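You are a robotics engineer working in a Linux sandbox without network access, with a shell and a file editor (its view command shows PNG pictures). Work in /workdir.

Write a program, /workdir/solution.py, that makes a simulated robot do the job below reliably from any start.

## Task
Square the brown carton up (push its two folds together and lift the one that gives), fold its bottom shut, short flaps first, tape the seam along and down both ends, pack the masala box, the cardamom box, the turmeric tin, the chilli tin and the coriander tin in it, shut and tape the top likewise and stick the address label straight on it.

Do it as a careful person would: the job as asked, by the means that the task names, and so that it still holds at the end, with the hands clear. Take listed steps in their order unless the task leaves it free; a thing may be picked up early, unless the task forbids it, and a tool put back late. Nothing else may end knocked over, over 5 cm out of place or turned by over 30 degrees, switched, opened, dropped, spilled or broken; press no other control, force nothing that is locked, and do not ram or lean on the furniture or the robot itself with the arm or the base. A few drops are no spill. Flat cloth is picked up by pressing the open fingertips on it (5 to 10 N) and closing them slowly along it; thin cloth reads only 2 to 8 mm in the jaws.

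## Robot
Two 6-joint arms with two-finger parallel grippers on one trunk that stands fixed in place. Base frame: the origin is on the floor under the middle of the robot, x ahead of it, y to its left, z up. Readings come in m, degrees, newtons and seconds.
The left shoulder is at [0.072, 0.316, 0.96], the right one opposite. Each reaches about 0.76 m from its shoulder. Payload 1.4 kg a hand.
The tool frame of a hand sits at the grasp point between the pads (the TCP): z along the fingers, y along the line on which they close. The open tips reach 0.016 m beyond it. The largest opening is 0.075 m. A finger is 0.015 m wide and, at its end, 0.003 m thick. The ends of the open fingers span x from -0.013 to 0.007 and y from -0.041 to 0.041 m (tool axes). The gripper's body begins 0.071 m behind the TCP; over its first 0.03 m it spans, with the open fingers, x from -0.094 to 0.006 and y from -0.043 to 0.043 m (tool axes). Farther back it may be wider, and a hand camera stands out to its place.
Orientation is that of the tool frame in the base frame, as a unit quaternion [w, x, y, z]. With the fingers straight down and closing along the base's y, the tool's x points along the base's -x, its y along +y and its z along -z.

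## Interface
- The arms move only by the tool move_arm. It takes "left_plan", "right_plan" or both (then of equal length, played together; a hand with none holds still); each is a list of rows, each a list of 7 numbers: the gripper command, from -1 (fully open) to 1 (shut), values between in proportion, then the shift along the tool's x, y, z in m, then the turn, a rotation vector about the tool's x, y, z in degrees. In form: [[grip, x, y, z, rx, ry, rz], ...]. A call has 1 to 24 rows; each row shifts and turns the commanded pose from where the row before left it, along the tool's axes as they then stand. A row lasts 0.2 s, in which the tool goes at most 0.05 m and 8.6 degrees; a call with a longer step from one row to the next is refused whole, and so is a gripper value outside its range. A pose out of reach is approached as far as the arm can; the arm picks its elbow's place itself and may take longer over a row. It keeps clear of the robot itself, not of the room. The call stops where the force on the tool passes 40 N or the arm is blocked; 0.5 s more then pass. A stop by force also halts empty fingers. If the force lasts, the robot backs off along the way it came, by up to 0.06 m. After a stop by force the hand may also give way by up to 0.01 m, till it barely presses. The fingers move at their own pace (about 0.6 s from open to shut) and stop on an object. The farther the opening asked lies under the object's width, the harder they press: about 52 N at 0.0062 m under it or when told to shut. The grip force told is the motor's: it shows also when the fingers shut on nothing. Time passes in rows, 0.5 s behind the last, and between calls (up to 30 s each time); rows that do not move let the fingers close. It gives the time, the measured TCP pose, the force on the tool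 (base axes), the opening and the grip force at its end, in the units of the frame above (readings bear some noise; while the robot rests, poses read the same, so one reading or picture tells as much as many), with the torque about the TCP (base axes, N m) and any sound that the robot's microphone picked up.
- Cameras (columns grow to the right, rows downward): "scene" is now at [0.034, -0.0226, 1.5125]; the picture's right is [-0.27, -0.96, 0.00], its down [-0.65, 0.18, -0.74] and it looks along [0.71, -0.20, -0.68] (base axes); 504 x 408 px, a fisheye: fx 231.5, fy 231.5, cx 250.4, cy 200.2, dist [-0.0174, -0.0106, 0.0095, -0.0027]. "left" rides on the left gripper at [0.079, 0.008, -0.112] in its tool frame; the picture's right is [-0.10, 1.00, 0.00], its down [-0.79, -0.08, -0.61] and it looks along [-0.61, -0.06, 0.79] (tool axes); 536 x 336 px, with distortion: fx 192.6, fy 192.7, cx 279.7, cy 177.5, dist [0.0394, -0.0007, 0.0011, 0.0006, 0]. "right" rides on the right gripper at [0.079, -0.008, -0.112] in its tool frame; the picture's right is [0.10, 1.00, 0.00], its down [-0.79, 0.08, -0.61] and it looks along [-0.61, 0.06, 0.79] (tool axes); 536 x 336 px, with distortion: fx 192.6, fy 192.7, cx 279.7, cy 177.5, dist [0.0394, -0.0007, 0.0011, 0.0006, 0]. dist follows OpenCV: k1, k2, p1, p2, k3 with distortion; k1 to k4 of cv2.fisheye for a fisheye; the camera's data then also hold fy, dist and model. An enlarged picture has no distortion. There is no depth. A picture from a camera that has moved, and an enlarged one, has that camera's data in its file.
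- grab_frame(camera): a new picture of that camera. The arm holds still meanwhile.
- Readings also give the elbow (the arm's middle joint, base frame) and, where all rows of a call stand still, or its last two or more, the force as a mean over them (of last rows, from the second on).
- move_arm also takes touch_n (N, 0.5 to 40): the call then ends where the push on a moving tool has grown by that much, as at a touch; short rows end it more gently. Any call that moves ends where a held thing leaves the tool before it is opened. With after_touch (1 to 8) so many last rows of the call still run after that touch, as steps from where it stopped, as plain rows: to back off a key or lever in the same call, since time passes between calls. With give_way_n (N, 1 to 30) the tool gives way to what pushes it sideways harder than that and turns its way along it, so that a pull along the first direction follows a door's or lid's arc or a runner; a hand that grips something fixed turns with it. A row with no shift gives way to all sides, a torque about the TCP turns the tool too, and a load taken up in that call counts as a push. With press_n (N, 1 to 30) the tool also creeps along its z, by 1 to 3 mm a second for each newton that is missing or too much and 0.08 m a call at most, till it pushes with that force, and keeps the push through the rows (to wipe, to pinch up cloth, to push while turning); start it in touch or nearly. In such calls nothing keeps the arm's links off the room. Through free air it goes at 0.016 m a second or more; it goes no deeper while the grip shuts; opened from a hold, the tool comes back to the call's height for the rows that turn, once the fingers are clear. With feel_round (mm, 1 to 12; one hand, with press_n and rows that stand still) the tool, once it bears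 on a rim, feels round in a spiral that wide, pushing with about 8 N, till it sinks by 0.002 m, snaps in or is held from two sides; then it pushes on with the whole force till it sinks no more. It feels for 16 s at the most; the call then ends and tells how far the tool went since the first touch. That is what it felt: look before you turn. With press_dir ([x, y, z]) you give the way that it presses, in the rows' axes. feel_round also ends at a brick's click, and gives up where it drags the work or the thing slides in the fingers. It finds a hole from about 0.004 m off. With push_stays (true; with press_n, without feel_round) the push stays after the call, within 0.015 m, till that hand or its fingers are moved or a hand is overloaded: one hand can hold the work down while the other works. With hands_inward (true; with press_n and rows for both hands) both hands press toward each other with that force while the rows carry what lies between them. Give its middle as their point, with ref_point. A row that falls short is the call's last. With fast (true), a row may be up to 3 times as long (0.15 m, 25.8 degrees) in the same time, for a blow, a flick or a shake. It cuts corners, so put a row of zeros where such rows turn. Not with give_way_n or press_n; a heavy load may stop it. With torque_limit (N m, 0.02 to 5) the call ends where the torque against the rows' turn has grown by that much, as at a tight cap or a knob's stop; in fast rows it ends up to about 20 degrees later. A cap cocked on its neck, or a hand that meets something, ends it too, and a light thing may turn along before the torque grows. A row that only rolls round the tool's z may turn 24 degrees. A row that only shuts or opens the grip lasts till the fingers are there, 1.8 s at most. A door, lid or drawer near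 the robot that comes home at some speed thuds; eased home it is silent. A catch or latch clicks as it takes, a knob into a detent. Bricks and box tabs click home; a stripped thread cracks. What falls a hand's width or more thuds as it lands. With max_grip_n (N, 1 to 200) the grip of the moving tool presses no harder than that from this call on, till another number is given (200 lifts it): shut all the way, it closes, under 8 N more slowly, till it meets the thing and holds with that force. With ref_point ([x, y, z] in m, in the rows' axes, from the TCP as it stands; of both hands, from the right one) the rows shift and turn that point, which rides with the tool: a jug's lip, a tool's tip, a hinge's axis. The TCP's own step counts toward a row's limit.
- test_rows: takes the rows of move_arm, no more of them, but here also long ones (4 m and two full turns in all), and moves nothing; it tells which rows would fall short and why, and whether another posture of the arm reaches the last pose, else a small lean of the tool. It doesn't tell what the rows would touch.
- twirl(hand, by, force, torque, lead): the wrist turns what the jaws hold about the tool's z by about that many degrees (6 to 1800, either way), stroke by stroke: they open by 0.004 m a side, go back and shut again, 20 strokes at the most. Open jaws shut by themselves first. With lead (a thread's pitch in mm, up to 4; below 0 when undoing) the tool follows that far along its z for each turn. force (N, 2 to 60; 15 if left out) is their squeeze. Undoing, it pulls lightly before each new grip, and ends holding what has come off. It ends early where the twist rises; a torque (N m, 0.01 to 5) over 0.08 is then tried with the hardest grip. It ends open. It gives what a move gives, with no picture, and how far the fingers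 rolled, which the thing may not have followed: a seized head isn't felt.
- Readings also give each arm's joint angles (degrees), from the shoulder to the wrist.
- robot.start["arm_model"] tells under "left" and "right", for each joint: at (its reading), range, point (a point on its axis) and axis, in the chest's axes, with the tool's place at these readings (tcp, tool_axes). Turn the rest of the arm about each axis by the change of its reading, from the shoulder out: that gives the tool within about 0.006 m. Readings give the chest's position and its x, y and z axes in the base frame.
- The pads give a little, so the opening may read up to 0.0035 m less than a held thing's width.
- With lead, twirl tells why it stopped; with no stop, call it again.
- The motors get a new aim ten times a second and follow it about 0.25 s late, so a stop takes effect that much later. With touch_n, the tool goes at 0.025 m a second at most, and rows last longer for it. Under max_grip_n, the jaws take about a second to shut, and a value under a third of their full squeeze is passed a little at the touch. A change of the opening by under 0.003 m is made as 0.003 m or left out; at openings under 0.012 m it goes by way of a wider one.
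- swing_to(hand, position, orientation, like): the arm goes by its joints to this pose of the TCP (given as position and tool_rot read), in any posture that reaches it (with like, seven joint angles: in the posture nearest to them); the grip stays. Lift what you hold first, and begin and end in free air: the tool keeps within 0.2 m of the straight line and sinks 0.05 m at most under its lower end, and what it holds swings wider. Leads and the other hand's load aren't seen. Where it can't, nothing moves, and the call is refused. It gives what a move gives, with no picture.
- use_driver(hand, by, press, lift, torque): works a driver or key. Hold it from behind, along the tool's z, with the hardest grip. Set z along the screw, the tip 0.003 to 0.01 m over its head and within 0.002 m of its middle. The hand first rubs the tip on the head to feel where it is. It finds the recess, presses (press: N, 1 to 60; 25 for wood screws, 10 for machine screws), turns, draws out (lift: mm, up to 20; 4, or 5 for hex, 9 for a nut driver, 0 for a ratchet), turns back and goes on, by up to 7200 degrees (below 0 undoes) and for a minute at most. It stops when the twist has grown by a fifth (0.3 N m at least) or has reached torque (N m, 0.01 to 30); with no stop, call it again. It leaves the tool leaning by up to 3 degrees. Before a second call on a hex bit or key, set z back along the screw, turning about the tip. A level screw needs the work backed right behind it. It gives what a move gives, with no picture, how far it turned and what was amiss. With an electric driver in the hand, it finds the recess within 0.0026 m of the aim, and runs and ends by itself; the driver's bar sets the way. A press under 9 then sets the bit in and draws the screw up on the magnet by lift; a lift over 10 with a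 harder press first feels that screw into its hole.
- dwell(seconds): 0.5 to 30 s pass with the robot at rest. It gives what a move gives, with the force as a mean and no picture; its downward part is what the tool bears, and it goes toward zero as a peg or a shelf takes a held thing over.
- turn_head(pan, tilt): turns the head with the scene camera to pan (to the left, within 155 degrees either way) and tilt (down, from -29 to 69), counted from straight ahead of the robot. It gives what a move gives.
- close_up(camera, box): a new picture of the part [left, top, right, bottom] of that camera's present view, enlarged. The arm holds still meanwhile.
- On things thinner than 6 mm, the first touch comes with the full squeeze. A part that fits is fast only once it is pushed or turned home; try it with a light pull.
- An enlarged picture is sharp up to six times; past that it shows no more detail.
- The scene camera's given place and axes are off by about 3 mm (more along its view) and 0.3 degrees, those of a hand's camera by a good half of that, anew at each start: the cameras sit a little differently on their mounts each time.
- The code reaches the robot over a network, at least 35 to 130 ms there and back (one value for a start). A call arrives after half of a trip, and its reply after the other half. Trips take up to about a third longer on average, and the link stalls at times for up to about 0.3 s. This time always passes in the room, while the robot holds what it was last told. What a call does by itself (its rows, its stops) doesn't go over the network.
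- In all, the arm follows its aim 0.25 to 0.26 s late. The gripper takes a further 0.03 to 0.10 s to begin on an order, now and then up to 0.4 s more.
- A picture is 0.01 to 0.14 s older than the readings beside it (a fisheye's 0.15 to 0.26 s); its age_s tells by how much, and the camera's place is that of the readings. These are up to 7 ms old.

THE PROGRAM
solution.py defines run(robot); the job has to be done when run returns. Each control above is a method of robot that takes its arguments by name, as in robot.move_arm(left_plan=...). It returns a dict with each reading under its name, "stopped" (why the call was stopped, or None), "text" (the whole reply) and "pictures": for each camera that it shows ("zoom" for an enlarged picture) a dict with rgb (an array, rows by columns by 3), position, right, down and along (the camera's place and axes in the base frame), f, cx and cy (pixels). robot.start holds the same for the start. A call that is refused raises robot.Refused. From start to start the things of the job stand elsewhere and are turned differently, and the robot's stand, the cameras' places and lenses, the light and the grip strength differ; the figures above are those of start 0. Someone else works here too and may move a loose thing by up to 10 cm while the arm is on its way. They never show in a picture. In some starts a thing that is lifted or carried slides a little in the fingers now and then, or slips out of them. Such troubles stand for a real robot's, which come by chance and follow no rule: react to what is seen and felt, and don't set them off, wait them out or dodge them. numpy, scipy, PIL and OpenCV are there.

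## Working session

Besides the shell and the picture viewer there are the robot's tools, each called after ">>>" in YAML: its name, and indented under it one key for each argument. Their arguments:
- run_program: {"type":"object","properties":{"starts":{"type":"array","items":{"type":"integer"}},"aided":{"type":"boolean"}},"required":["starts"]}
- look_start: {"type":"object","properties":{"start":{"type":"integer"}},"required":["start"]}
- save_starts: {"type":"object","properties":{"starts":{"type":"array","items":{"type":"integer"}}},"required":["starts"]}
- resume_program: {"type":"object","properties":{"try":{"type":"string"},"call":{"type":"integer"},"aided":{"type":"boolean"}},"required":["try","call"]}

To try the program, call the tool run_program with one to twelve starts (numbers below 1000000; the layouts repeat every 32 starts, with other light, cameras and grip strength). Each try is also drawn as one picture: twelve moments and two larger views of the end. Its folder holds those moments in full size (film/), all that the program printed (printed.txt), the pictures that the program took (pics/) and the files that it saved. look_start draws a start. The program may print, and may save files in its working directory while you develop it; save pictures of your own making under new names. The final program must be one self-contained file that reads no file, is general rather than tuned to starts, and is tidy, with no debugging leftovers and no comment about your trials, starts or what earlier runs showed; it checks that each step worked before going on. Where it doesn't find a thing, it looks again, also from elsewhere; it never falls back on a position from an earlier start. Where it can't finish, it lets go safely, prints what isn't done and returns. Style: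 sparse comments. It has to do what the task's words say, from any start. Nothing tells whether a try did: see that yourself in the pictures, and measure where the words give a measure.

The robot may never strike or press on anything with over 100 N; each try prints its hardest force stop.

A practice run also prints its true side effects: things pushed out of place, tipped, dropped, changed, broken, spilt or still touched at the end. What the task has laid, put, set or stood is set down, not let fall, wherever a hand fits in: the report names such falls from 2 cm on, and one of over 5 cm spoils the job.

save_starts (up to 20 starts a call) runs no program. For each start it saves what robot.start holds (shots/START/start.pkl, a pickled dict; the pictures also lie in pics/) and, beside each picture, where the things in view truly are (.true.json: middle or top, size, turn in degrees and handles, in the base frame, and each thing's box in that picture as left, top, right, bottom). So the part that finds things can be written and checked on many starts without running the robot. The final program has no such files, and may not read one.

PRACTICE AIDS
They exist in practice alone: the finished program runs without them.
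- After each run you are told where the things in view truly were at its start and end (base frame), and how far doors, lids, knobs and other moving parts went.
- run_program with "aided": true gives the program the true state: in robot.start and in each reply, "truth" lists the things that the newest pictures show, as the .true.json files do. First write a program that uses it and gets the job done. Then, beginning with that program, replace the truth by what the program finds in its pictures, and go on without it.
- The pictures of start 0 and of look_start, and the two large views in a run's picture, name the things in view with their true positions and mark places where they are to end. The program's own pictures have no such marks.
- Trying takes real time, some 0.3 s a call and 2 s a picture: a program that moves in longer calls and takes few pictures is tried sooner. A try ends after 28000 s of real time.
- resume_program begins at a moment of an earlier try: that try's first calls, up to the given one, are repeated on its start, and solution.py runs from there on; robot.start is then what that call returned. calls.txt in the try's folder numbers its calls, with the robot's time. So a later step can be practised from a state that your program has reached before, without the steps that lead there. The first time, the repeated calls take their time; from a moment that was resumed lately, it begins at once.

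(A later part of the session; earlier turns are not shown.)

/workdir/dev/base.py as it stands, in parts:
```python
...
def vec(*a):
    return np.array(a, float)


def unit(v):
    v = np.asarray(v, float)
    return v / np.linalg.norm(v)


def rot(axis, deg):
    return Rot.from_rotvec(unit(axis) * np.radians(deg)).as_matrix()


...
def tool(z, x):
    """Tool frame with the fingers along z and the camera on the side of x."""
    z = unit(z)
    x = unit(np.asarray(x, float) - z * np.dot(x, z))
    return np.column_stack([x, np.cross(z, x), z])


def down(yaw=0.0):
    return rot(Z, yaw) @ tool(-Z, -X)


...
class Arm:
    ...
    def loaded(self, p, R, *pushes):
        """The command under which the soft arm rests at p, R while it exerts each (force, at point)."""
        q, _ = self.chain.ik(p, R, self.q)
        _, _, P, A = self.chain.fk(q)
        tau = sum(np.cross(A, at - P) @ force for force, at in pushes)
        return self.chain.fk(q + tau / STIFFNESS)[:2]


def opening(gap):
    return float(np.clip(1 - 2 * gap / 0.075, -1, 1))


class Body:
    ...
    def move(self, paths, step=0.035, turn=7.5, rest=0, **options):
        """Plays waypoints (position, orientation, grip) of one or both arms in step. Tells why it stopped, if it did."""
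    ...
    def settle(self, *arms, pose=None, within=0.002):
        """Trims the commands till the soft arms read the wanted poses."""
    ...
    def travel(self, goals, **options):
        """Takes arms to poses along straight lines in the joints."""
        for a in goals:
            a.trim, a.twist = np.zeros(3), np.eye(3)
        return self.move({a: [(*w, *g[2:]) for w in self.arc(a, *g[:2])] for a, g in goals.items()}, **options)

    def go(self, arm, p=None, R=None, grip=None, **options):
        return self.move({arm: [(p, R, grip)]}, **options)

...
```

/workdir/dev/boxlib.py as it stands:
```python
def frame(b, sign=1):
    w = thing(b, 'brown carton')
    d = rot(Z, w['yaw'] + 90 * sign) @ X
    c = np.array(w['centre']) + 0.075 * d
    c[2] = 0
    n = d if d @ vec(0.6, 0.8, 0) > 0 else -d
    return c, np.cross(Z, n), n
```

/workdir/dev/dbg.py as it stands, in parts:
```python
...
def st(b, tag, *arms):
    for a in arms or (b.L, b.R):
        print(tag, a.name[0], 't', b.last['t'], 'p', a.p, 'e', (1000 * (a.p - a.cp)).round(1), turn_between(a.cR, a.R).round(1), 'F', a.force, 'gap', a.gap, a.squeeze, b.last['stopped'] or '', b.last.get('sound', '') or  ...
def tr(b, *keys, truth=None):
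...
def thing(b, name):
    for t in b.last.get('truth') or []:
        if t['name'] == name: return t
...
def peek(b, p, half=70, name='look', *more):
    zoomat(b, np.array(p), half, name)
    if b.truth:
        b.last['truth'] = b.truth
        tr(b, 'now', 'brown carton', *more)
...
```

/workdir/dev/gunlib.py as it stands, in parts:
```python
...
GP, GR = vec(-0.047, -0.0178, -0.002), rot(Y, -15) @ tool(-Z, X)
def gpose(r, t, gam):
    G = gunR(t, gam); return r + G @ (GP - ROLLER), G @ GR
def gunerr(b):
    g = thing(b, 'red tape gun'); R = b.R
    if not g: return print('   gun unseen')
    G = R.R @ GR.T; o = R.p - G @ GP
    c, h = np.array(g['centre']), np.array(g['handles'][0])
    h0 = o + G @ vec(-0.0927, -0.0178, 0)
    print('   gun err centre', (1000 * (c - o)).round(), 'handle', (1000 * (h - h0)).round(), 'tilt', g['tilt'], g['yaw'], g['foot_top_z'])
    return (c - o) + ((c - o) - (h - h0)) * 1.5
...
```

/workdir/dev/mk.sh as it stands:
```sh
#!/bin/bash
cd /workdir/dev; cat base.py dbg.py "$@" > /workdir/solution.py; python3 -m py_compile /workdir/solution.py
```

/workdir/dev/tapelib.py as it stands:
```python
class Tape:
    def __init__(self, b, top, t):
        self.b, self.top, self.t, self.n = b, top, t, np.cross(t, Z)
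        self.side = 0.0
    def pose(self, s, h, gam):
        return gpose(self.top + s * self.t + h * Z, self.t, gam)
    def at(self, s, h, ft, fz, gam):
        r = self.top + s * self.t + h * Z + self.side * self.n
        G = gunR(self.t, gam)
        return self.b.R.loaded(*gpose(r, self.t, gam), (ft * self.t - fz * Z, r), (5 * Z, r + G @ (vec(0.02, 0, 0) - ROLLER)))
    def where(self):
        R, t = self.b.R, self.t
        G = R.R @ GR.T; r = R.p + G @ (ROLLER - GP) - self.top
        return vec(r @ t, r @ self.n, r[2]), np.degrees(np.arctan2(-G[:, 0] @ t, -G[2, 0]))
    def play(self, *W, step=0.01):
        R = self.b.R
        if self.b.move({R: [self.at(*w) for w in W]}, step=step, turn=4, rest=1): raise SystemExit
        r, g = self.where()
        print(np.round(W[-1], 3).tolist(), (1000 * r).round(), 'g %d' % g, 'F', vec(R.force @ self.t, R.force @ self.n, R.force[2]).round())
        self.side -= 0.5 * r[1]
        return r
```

View /tmp/m.png

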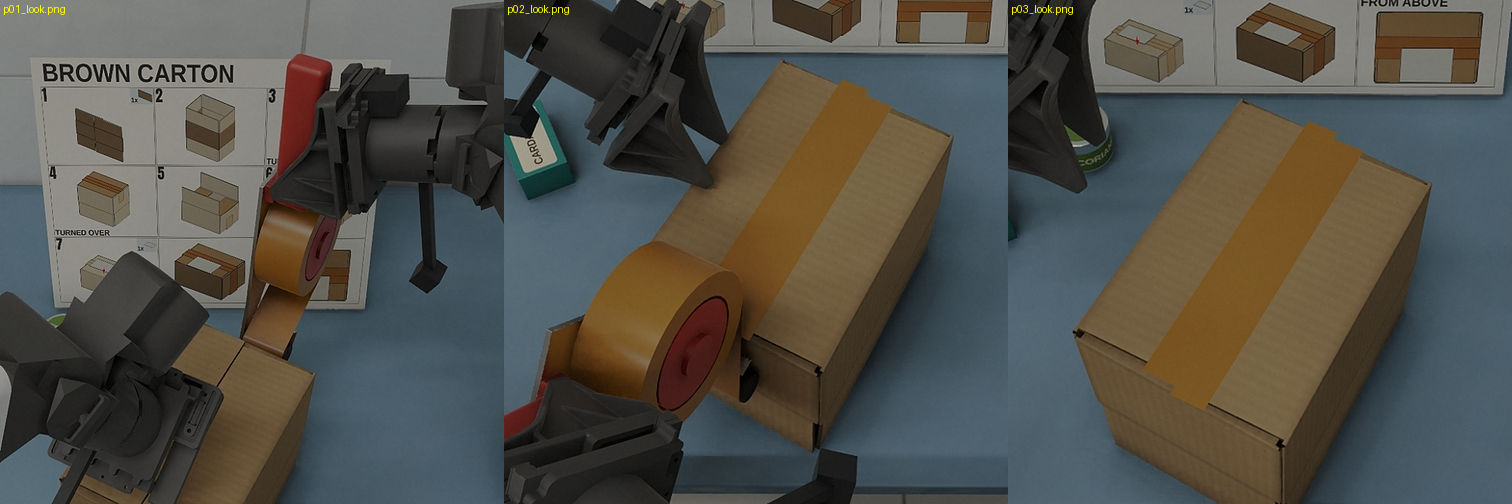

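```bash
cd /workdir/dev; cat >> dbg.py <<'EOF'
import glob, copy
STATES = {}
_move = Body.move
def _key(b): return (round(b.last['t'], 2), tuple(b.L.p), tuple(b.R.p))
def _logmove(self, *a, **k):
    r = _move(self, *a, **k)
    STATES[_key(self)] = copy.deepcopy(([(x.cp, x.cR, x.sent, x.trim, x.twist, x.grip) for x in (self.L, self.R)], getattr(self, 'memo', {})))
    pickle.dump(STATES, open('state.pkl', 'wb'))
    return r
Body.move = _logmove
_init = Body.__init__
def _restore(self, robot):
    _init(self, robot); self.memo = {}
    if self.last['t'] > 0.5:
        for f in sorted(glob.glob('/workdir/runs/*/state.pkl'))[::-1]:
            S = pickle.load(open(f, 'rb'))
            if _key(self) in S:
                arms, self.memo = S[_key(self)]
                for x, s in zip((self.L, self.R), arms): x.cp, x.cR, x.sent, x.trim, x.twist, x.grip = s
                return print('restored from', f)
        print('no saved state')
Body.__init__ = _restore
EOF
cat > e20.py <<'EOF'
def run(robot):
    b = Body(robot); L, R = b.L, b.R
    b.move({a: [(a.p + vec(0, a.side * 0.06, 0.05),)] for a in (L, R)}); b.travel({R: (vec(0.33, -0.3, 0.97), down())})
    peek(b, (0.38, 0.02, 0.9)); c, t, n = frame(b)
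    def grip(c, n, dz=0):
        t = np.cross(Z, n); z = unit(-Z - 0.6 * t)
        return c + 0.075 * n + vec(0, 0, 0.975 + dz), tool(z, t)
    p, Rg = grip(c, n)
    b.travel({L: (p - 0.06 * Rg[:, 2], Rg, -0.3)})
    b.go(L, p, step=0.01); b.go(L, grip=1)
    C = vec(0.45, 0.03, 0)
    way = [grip(c + (C - c) * s, rot(Z, 1 + 62 * s) @ X, 0.015) for s in np.linspace(0, 1, 8)]
    b.move({L: way + [grip(C, rot(Z, 63) @ X, -0.002)]}, step=0.012, turn=5)
    b.go(L, grip=-0.3); b.go(L, L.cp - 0.06 * L.cR[:, 2])
    peek(b, (0.43, 0.02, 0.9)); c, t, n = frame(b); print(c, t, n)
    def tip(arm, a, r=0.057):
        d = -arm.side * n; h = c - 0.075 * d + 0.917 * Z
        Rt = tool(-Z + 0.7 * d - (0.55 if arm is L else 0.1) * t, t)
        a = np.radians(a)
        return h + r * (np.sin(a) * d + np.cos(a) * Z) + 0.006 * (np.sin(a) * Z - np.cos(a) * d) - 0.014 * Rt[:, 2], Rt, 1
    b.travel({a: (tip(a, -25)[0] + 0.03 * Z, tip(a, -25)[1], 1) for a in (L, R)})
    b.move({k: [tip(k, a) for a in np.linspace(-25, 97, 10)] for k in (L, R)}, step=0.012, rest=2); tr(b, 'now')
    b.move({k: [tip(k, a) for a in np.linspace(97, -10, 6)] for k in (L, R)}, step=0.015)
    b.travel({R: (vec(0.33, -0.3, 0.95), down())})
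    gc, G = vec(0.438, -0.281, 0.769), rot(Z, 2)
    h = gc + G @ vec(-0.085, -0.0178, -0.003); Rg = down(2)
    b.move({R: [(h + vec(0, 0, 0.1), Rg, -1), (h + 0.05 * Z,)]}); b.settle(R); b.go(R, h, step=0.01); b.go(R, grip=1)
    b.go(R, R.cp + 0.08 * Z, step=0.02)
    b.move({R: [(vec(0.3, -0.14, 0.85), down(-40)), (vec(0.3, -0.14, 0.8),)]}, step=0.02); b.settle(R); b.go(R, vec(0.3, -0.14, 0.766), step=0.01)
    b.go(R, grip=-1); b.go(R, R.cp + 0.1 * Z)
    g = thing(b, 'red tape gun'); print(g)
    gc = np.array(g['centre']); G = rot(Z, g['yaw'])
    h = gc + G @ GP
    b.travel({R: (h + 0.1 * Z, G @ GR, -1)}); b.go(R, h + 0.05 * Z, step=0.015); b.settle(R)
    b.go(R, h, step=0.01); b.go(R, grip=1)
    b.go(R, R.cp + 0.12 * Z - 0.03 * Y, step=0.02)
    peek(b, (0.43, 0.02, 0.9)); c, t, n = frame(b)
    top = c + 0.919 * Z
    T = Tape(b, top.copy(), t); play = T.play
    RL = tool(-Z - 0.6 * t, t); pl = top + 0.06 * t - 0.014 * RL[:, 2]
    b.travel({R: gpose(top - 0.16 * t - 0.05 * Z - 0.12 * n, t, 0), L: (pl + 0.08 * Z, RL, opening(0.06))}); b.settle(L)
    b.move({L: [L.loaded(pl + 0.004 * Z, RL, (-14 * Z, pl))]}, step=0.01, rest=2); st(b, 'pin', L)
    play((-0.15, -0.05, 0, 0, 0), step=0.015); b.settle(R, pose=T.pose(-0.15, -0.05, 0)); T.side = 0
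    peek(b, top - 0.1 * t + 0.1 * Z, 70); e = gunerr(b)
    b.memo.update(c=c, t=t, n=n, top=top - e)
    b.go(R)
EOF
./mk.sh boxlib.py gunlib.py tapelib.py e20.py
```

```text
(no output)
```

>>> resume_program:
  try: "027_start28"
  call: 83
  aided: true

```text
start 28: the program ran to its end; ended at 260 s after 45 calls; force stops 0; side effects: spice carton back bottom is still touched; spice carton front bottom is still touched; tape gun is still touched; picture: runs/036_start28/film.png
truly, at the start (base frame, m): brown carton middle [0.415, 0.075, 0.742], turned -90.0 degrees; masala box middle [0.49, 0.444, 0.758], turned -144.0 degrees; brown carton inside top [0.37, 0.075, 0.818], turned -90.0 degrees; cardamom box middle [0.553, 0.277, 0.758], turned 27.0 degrees; turmeric tin middle [0.27, 0.364, 0.76], turned -55.0 degrees; chilli tin middle [0.374, 0.37, 0.76], turned 18.0 degrees; coriander tin middle [0.624, 0.187, 0.76], turned -115.0 degrees; address label middle [0.405, -0.43, 0.815], turned -90.0 degrees; label feeder middle [0.431, -0.43, 0.777], turned -90.0 degrees; red tape gun middle [0.438, -0.281, 0.769], turned 2.0 degrees; brown carton left bottom flap middle [0.33, 0.11, 0.748], turned to 0.0 degrees (shut 90.0, open 0.0); brown carton left wall middle [0.415, 0.11, 0.748], turned to 2.0 degrees (shut 90.0, open 0.0); brown carton front bottom flap middle [0.326, 0.075, 0.742], turned to 0.0 degrees (shut 90.0, open 0.0); brown carton left top flap middle [0.5, 0.11, 0.748], turned to 0.0 degrees (shut 90.0, open 0.0); brown carton right bottom flap middle [0.33, -0.11, 0.744], turned to -0.0 degrees (shut 90.0, open 0.0); brown carton front top flap middle [0.504, 0.075, 0.742], turned to 0.0 degrees (shut 90.0, open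 0.0)
truly, at the end (base frame, m): brown carton middle [0.405, -0.055, 0.866], turned -28.0 degrees; masala box middle [0.49, 0.444, 0.758], turned -144.0 degrees; brown carton inside top [0.441, 0.012, 0.911], turned -28.0 degrees; cardamom box middle [0.553, 0.277, 0.758], turned 27.0 degrees; turmeric tin middle [0.27, 0.364, 0.76], turned -55.0 degrees; chilli tin middle [0.374, 0.37, 0.76], turned 18.0 degrees; address label middle [0.405, -0.43, 0.815], turned -90.0 degrees; brown carton left bottom flap middle [0.379, 0.045, 0.913], turned to 90.9 degrees (shut 90.0, open 0.0); red tape gun middle [0.617, -0.084, 1.007], turned 177.0 degrees; brown carton left wall middle [0.346, 0.064, 0.866], turned to 87.4 degrees (shut 90.0, open 0.0); brown carton front bottom flap middle [0.423, -0.022, 0.917], turned to 90.3 degrees (shut 90.0, open 0.0); brown carton back bottom flap middle [0.466, 0.043, 0.917], turned to 90.4 degrees (shut 90.0, open 0.0); brown carton back wall middle [0.484, 0.077, 0.866], turned to 92.6 degrees (shut 90.0, open 0.0); brown carton left top flap middle [0.346, 0.064, 0.782], turned to -0.0 degrees (shut 90.0, open 0.0); brown carton right bottom flap middle [0.51, -0.023, 0.912], turned to 92.2 degrees (shut 90.0, open 0.0); brown carton right wall middle [0.543, -0.043, 0.866], turned to 87.4 degrees (shut 90.0, open 0.0)
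truly, parts that move: brown carton left bottom flap turns from 90 (shut) to 0 (open) degrees: 0 at the start, 0 to 90.9 on the way, 90.9 at the end; brown carton left wall turns from 90 (shut) to 0 (open) degrees: 2 at the start, 2 to 88.4 on the way, 87.4 at the end; brown carton front bottom flap turns from 90 (shut) to 0 (open) degrees: 0 at the start, -1.4 to 90.3 on the way, 90.3 at the end; brown carton left top flap turns from 90 (shut) to 0 (open) degrees: 0 at the start, 0 to 0 on the way, -0 at the end; brown carton right bottom flap turns from 90 (shut) to 0 (open) degrees: -0 at the start, -0 to 92.4 on the way, 92.2 at the end; brown carton front top flap turns from 90 (shut) to 0 (open) degrees: 0 at the start, -3.5 to 0.1 on the way, -1 at the end; brown carton right wall turns from 90 (shut) to 0 (open) degrees: 88.4 at the start, 87.4 to 88.4 on the way, 87.4 at the end; brown carton back bottom flap turns from 90 (shut) to 0 (open) degrees: -4.9 at the start, -4.9 to 90.4 on the way, 90.4 at the end
no saved state
   truth: bbf=-5; brown carton [0.285, 0.013, 0.866] yaw -89.0 tilt 90; bw=92; fbf=-1; lbf=91; ltf=-0; lw=88; rw=88
   truth: bbf=-4; brown carton [0.407, -0.048, 0.866] yaw -29.0 tilt 90; bw=93; fbf=-1; lbf=91; lw=87; rbf=92; rw=87
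[0.4434 0.0176 0.    ] [-0.8746  0.4848  0.    ] [0.4848 0.8746 0.    ]
   truth: bbf=90; bw=93; fbf=90; ftf=-4; lbf=91; lw=87; rbf=92; rw=87
{'name': 'red tape gun', 'centre': [0.375, -0.193, 0.769], 'size': [0.307, 0.125, 0.058], 'yaw': -41.0, 'tilt': 0, 'foot_top_z': [0.74, 0.798], 'handles': [[0.293, -0.144, 0.769]]}
   truth: bbf=46; brown carton [0.405, -0.054, 0.866] yaw -28.0 tilt 90; bw=93; fbf=47; lbf=91; lw=87; rbf=92; rw=87
pin l t 254.1 p [0.3693 0.0526 0.9345] e [ 14.1 -10.3  17.5] [ 0.1 -5.2 -0.6] F [-2.94  1.24 23.22] gap 0.0594 0.0  
[-0.15, -0.05, 0.0, 0.0, 0.0] [-150.    6.  -42.] g 1 F [ 6. -5. -6.]
   truth: bbf=90; brown carton [0.405, -0.055, 0.866] yaw -28.0 tilt 90; bw=93; fbf=90; lbf=91; ltf=-0; lw=87; rbf=92
   gun err centre [-2. -2. -5.] handle [ 6. -2. -4.] tilt 88 177.0 [0.849, 1.164]
```

```bash
cd /workdir; d=$(ls -d runs/* | tail -1); tail -3 $d/calls.txt | tr '\n' ';'
```

```text
126 258.9 s move_arm;127 259.0 s close_up;128 259.9 s move_arm;
```

```bash
cd /workdir; ls dev; ls runs | tail -5; wc -l dev/*.py; cat dev/base.py
```

```text
base.py
boxlib.py
calib0.py
dbg.py
e1.py
e10.py
e11.py
e12.py
e13.py
e14.py
e15.py
e16.py
e17.py
e18.py
e19.py
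e2.py
e20.py
e3.py
e4.py
e5.py
e6.py
e7.py
e8.py
e9.py
gunlib.py
kin.py
lay.py
mk.sh
off.py
ov.py
t1.py
t2.py
t3.py
t4.py
t5.py
t6.py
t7.py
t8.py
t9.py
tapelib.py
032_start28
033_start28
034_start28
035_start28
036_start28
  287 dev/base.py
    7 dev/boxlib.py
   27 dev/calib0.py
   76 dev/dbg.py
   34 dev/e1.py
   45 dev/e10.py
   15 dev/e11.py
   19 dev/e12.py
   28 dev/e13.py
   26 dev/e14.py
   20 dev/e15.py
   16 dev/e16.py
   16 dev/e17.py
   21 dev/e18.py
   39 dev/e19.py
   22 dev/e2.py
   46 dev/e20.py
   22 dev/e3.py
   16 dev/e4.py
   34 dev/e5.py
   19 dev/e6.py
   31 dev/e7.py
   13 dev/e8.py
   22 dev/e9.py
   23 dev/gunlib.py
   25 dev/kin.py
   27 dev/lay.py
   10 dev/off.py
   16 dev/ov.py
    4 dev/t1.py
   22 dev/t2.py
   27 dev/t3.py
   25 dev/t4.py
   14 dev/t5.py
   20 dev/t6.py
   21 dev/t7.py
   15 dev/t8.py
   16 dev/t9.py
   21 dev/tapelib.py
 1187 total
import numpy as np
import cv2
from scipy.spatial.transform import Rotation as Rot
from scipy.optimize import least_squares

TABLE = 0.74
X, Y, Z = np.eye(3)
STIFFNESS = np.array([350.0, 350.0, 350.0, 10.0, 11.0, 10.0])


def vec(*a):
    return np.array(a, float)


def unit(v):
    v = np.asarray(v, float)
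    return v / np.linalg.norm(v)


def rot(axis, deg):
    return Rot.from_rotvec(unit(axis) * np.radians(deg)).as_matrix()


def turn_between(Ra, Rb):
    return Rot.from_matrix(Ra.T @ Rb).as_rotvec(degrees=True)


def tool(z, x):
    """Tool frame with the fingers along z and the camera on the side of x."""
    z = unit(z)
    x = unit(np.asarray(x, float) - z * np.dot(x, z))
    return np.column_stack([x, np.cross(z, x), z])


def down(yaw=0.0):
    return rot(Z, yaw) @ tool(-Z, -X)


def wrap(a, period=360.0):
    return (a + period / 2) % period - period / 2


class Chain:
    def __init__(self, model, chest):
        used = [0, 1, 3, 4, 5, 6]
        self.at = np.radians(np.array(model['at'])[used])
        self.limits = np.radians(np.array(model['range'])[used])
        self.points = np.array(model['point'])[used] + chest
        self.axes = np.array([unit(a) for a in np.array(model['axis'])[used]])
        self.cross = [np.cross(np.eye(3), a) for a in self.axes]
        self.tcp = np.array(model['tcp']) + chest
        self.R = Rot.from_matrix(np.array(model['tool_axes']).T).as_matrix()

    def fk(self, q):
        R, t, P, A = np.eye(3), np.zeros(3), [], []
        for i in range(6):
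            P.append(R @ self.points[i] + t)
            A.append(R @ self.axes[i])
            a, K = q[i] - self.at[i], self.cross[i]
            r = np.eye(3) + np.sin(a) * K + (1 - np.cos(a)) * K @ K
            t = t + R @ (self.points[i] - r @ self.points[i])
            R = R @ r
        return R @ self.tcp + t, R @ self.R, np.array(P), np.array(A)

    def ik(self, p, R, q, steps=40):
        """Joint angles nearest to q, and their margin to the limits in degrees (below 0: out of reach)."""
        q = np.array(q, float)
        for _ in range(steps):
            pc, Rc, P, A = self.fk(q)
            e = np.r_[p - pc, 0.2 * Rot.from_matrix(R @ Rc.T).as_rotvec()]
            if np.linalg.norm(e) < 2e-4:
                return q, np.degrees(np.minimum(q - self.limits[:, 0], self.limits[:, 1] - q).min())
            J = np.vstack([np.cross(A, pc - P).T, 0.2 * A.T])
            d = J.T @ np.linalg.solve(J @ J.T + 1e-4 * np.eye(6), e)
            q = q + d * min(1.0, 0.4 / np.abs(d).max())
        return q, -99.0


class Arm:
    def __init__(self, name, start):
        self.name = name
        self.side = 1 if name == 'left' else -1
        self.chain = Chain(start['arm_model'][name], np.array(start['chest position']))
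        self.read(start)
        self.resync()
        self.grip = 1.0 if self.squeeze > 5 else opening(self.gap)

    def read(self, r):
        n = self.name
        w, x, y, z = r[n + '_tool_rot']
        self.p = np.array(r[n + '_position'])
        self.R = Rot.from_quat([x, y, z, w]).as_matrix()
        self.q = np.radians(np.array(r[n + '_joint angles'])[[0, 1, 3, 4, 5, 6]])
        self.force = np.array(r.get(n + '_mean force', r[n + '_contact_force']))
        self.torque = np.array(r[n + '_wrist_torque'])
        self.gap = r[n + '_finger_gap']
        self.squeeze = r[n + '_gripper_force']

    def resync(self):
        self.cp, self.cR = self.sent = self.p, self.R
        self.trim, self.twist = np.zeros(3), np.eye(3)

    def loaded(self, p, R, *pushes):
        """The command under which the soft arm rests at p, R while it exerts each (force, at point)."""
        q, _ = self.chain.ik(p, R, self.q)
        _, _, P, A = self.chain.fk(q)
        tau = sum(np.cross(A, at - P) @ force for force, at in pushes)
        return self.chain.fk(q + tau / STIFFNESS)[:2]


def opening(gap):
    return float(np.clip(1 - 2 * gap / 0.075, -1, 1))


class Body:
    def __init__(self, robot):
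        self.robot = robot
        self.L, self.R = Arm('left', robot.start), Arm('right', robot.start)
        self.last = robot.start
        self.heard = []

    def take(self, r):
        if 'left_position' in r:
            self.L.read(r)
            self.R.read(r)
            self.last = r
            self.heard += str(r.get('heard', '')).split(', ')
        return r

    def move(self, paths, step=0.035, turn=7.5, rest=0, **options):
        """Plays waypoints (position, orientation, grip) of one or both arms in step. Tells why it stopped, if it did."""
        rows = {a: [] for a in paths}
        wanted = {a: (a.cp, a.cR, a.grip) for a in paths}
        now = {a: (*a.sent, a.grip) for a in paths}
        for k in range(max(len(w) for w in paths.values())):
            goal = {}
            for a, way in paths.items():
                w = list(way[min(k, len(way) - 1)]) + [None, None]
                p, R, g = wanted[a] = tuple(wanted[a][i] if w[i] is None else w[i] for i in range(3))
                goal[a] = (p + a.trim, a.twist @ R, g)
            n = max(1, *(int(np.ceil(max(np.linalg.norm(goal[a][0] - now[a][0]) / step,
                                         np.linalg.norm(turn_between(now[a][1], goal[a][1])) / turn) - 1e-6))
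                         for a in paths))
            for a in paths:
                (p0, R0, _), (p1, R1, g) = now[a], goal[a]
                d = turn_between(R0, R1) / n
                for i in range(n):
                    Ri = R0 @ Rot.from_rotvec(d * i, degrees=True).as_matrix()
                    rows[a].append([float(v) for v in (g, *(Ri.T @ (p1 - p0) / n), *d)])
            now = goal
        for a in paths:
            rows[a] += [[float(now[a][2])] + [0.0] * 6] * rest
        total = len(next(iter(rows.values())))
        size = int(np.ceil(total / np.ceil(total / 24)))
        for i in range(0, total, size):
            r = self.take(self.robot.move_arm(**{a.name + '_plan': rows[a][i:i + size] for a in paths}, **options))
            why = r['stopped'] or next((k for k in r if 'out of reach' in k), None)
            if why:
                for a in paths:
                    a.resync()
                    a.grip = rows[a][i][0]
                return why
        for a in paths:
            a.cp, a.cR, a.grip = np.array(wanted[a][0]), np.array(wanted[a][1]), wanted[a][2]
            a.sent = now[a][:2]
        return None

    def settle(self, *arms, pose=None, within=0.002):
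        """Trims the commands till the soft arms read the wanted poses."""
        for _ in range(3):
            off = {a: pose or (a.cp, a.cR) for a in arms}
            off = {a: (p, R) for a, (p, R) in off.items()
                   if np.linalg.norm(p - a.p) > within or np.linalg.norm(turn_between(a.R, R)) > 1.2}
            if not off:
                return
            for a, (p, R) in off.items():
                a.trim = a.trim + p - a.p
                a.twist = a.twist @ R @ a.R.T
            self.move({a: [(None,)] for a in off}, rest=1)

    def travel(self, goals, **options):
        """Takes arms to poses along straight lines in the joints."""
        for a in goals:
            a.trim, a.twist = np.zeros(3), np.eye(3)
        return self.move({a: [(*w, *g[2:]) for w in self.arc(a, *g[:2])] for a, g in goals.items()}, **options)

    def go(self, arm, p=None, R=None, grip=None, **options):
        return self.move({arm: [(p, R, grip)]}, **options)

    def arc(self, arm, p, R):
        """Waypoints to a pose along a straight line in the joints."""
        q0, _ = arm.chain.ik(arm.cp, arm.cR, arm.q)
        q1, _ = solve(arm, p, R)
        n = 1 + int(np.degrees(np.abs(q1 - q0).max()) / 12)
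        return [arm.chain.fk(q0 + (q1 - q0) * i / n)[:2] for i in range(1, n)] + [(p, R)]

    def head(self, pan, tilt):
        self.take(self.robot.turn_head(pan=pan, tilt=tilt))

    def frame(self, camera):
        return View(self.robot.grab_frame(camera=camera)['pictures'][camera])


def solve(arm, p, R):
    heading = -arm.side * np.arctan2(p[1] - 0.3 * arm.side, p[0] - 0.06)
    best = (None, -1e9)
    for j4, j6 in ((30, 0), (30, 80), (30, -80), (-20, 0)):
        q, m = arm.chain.ik(p, R, np.r_[heading, np.radians([35, 80, j4, 90, j6])])
        if m > best[1]:
            best = (q, m)
        if m > 0:
            break
    return best


class View:
    def __init__(self, pic):
        self.rgb = np.asarray(pic['rgb'])
        self.o = np.array(pic['position'], float)
        self.R = Rot.from_matrix(np.column_stack([pic['right'], pic['down'], pic['along']])).as_matrix()
        self.K = np.array([[pic['f'], 0, pic['cx']], [0, pic.get('fy', pic['f']), pic['cy']], [0, 0, 1.0]])
        self.fisheye = pic.get('model') == 'fisheye'
        self.dist = np.array(pic.get('dist', np.zeros(5)), float)

    def project(self, points):
        c = (np.asarray(points, float) - self.o) @ self.R
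        flat = c.reshape(-1, 3)
        k = self.dist
        if self.fisheye:
            r = np.hypot(flat[:, 0], flat[:, 1]) + 1e-12
            t = np.arctan2(r, flat[:, 2])
            s = t * (1 + k[0] * t ** 2 + k[1] * t ** 4 + k[2] * t ** 6 + k[3] * t ** 8) / r
            u, v = flat[:, 0] * s, flat[:, 1] * s
        else:
            x, y = (flat[:, :2] / np.maximum(flat[:, 2:], 1e-3)).T
            r2 = np.minimum(x * x + y * y, 9.0)
            s = 1 + k[0] * r2 + k[1] * r2 ** 2
            u = x * s + 2 * k[2] * x * y + k[3] * (r2 + 2 * x * x)
            v = y * s + k[2] * (r2 + 2 * y * y) + 2 * k[3] * x * y
        uv = np.stack([u * self.K[0, 0] + self.K[0, 2], v * self.K[1, 1] + self.K[1, 2]], -1)
        return uv.reshape(c.shape[:-1] + (2,))

    def rays(self, uv):
        uv = np.asarray(uv, float)
        undo = cv2.fisheye.undistortPoints if self.fisheye else cv2.undistortPoints
        n = undo(uv.reshape(-1, 1, 2), self.K, self.dist).reshape(-1, 2)
        return (np.c_[n, np.ones(len(n))] @ self.R.T).reshape(uv.shape[:-1] + (3,))

    def on_plane(self, uv, z):
        d = self.rays(uv)
        return self.o + d * (z - self.o[2]) / d[..., 2:]


def hand_spheres(gap):
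    """Rows of x, y, z, radius in the tool frame."""
    s = []
    for z, thick in ((0.013, 0.003), (0.004, 0.006), (-0.008, 0.009), (-0.022, 0.013), (-0.038, 0.019), (-0.055, 0.026)):
        r, back = thick / 2, -0.005 - 1.26 * (0.015 - z)
        for x in np.linspace(0.006 - r, back + r, 2 + int(-back / 0.015)):
            s += [(x, side * (gap / 2 + r), z, r) for side in (-1, 1)]
    s += [(x, y, -0.083, 0.012) for x in np.linspace(-0.085, -0.006, 6) for y in np.linspace(-0.035, 0.035, 5)]
    s += [(-0.044, 0, z, 0.032) for z in (-0.115, -0.14, -0.165)]
    s += [(0.08, 0, -0.125, 0.019), (0.055, 0, -0.13, 0.013), (0.03, 0, -0.13, 0.013), (0.005, 0, -0.13, 0.013)]
    return np.array(s)


def spheres(arm, p, R, gap, q=None):
    s = hand_spheres(gap)
    s[:, :3] = p + s[:, :3] @ R.T
    if q is not None:
        P = arm.chain.fk(q)[2]
        joints = (p + R @ vec(-0.044, 0, -0.185), P[3], P[2], P[1])
        s = np.vstack([s] + [np.c_[np.linspace(a, b, 7), np.full(7, 0.036)] for a, b in zip(joints, joints[1:])])
    return s


def clearance(s, blocks):
    """Least distance of spheres from blocks, each given by its middle, axes and size."""
    least = 1.0
    for middle, axes, size in blocks:
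        d = np.abs((s[:, :3] - middle) @ axes) - np.asarray(size) / 2
        least = min(least, (np.linalg.norm(np.maximum(d, 0), axis=1) + np.minimum(d.max(1), 0) - s[:, 3]).min())
    return least


def apart(a, b):
    return (np.linalg.norm(a[:, None, :3] - b[:, :3], axis=2) - a[:, 3:] - b[:, 3]).min()
```

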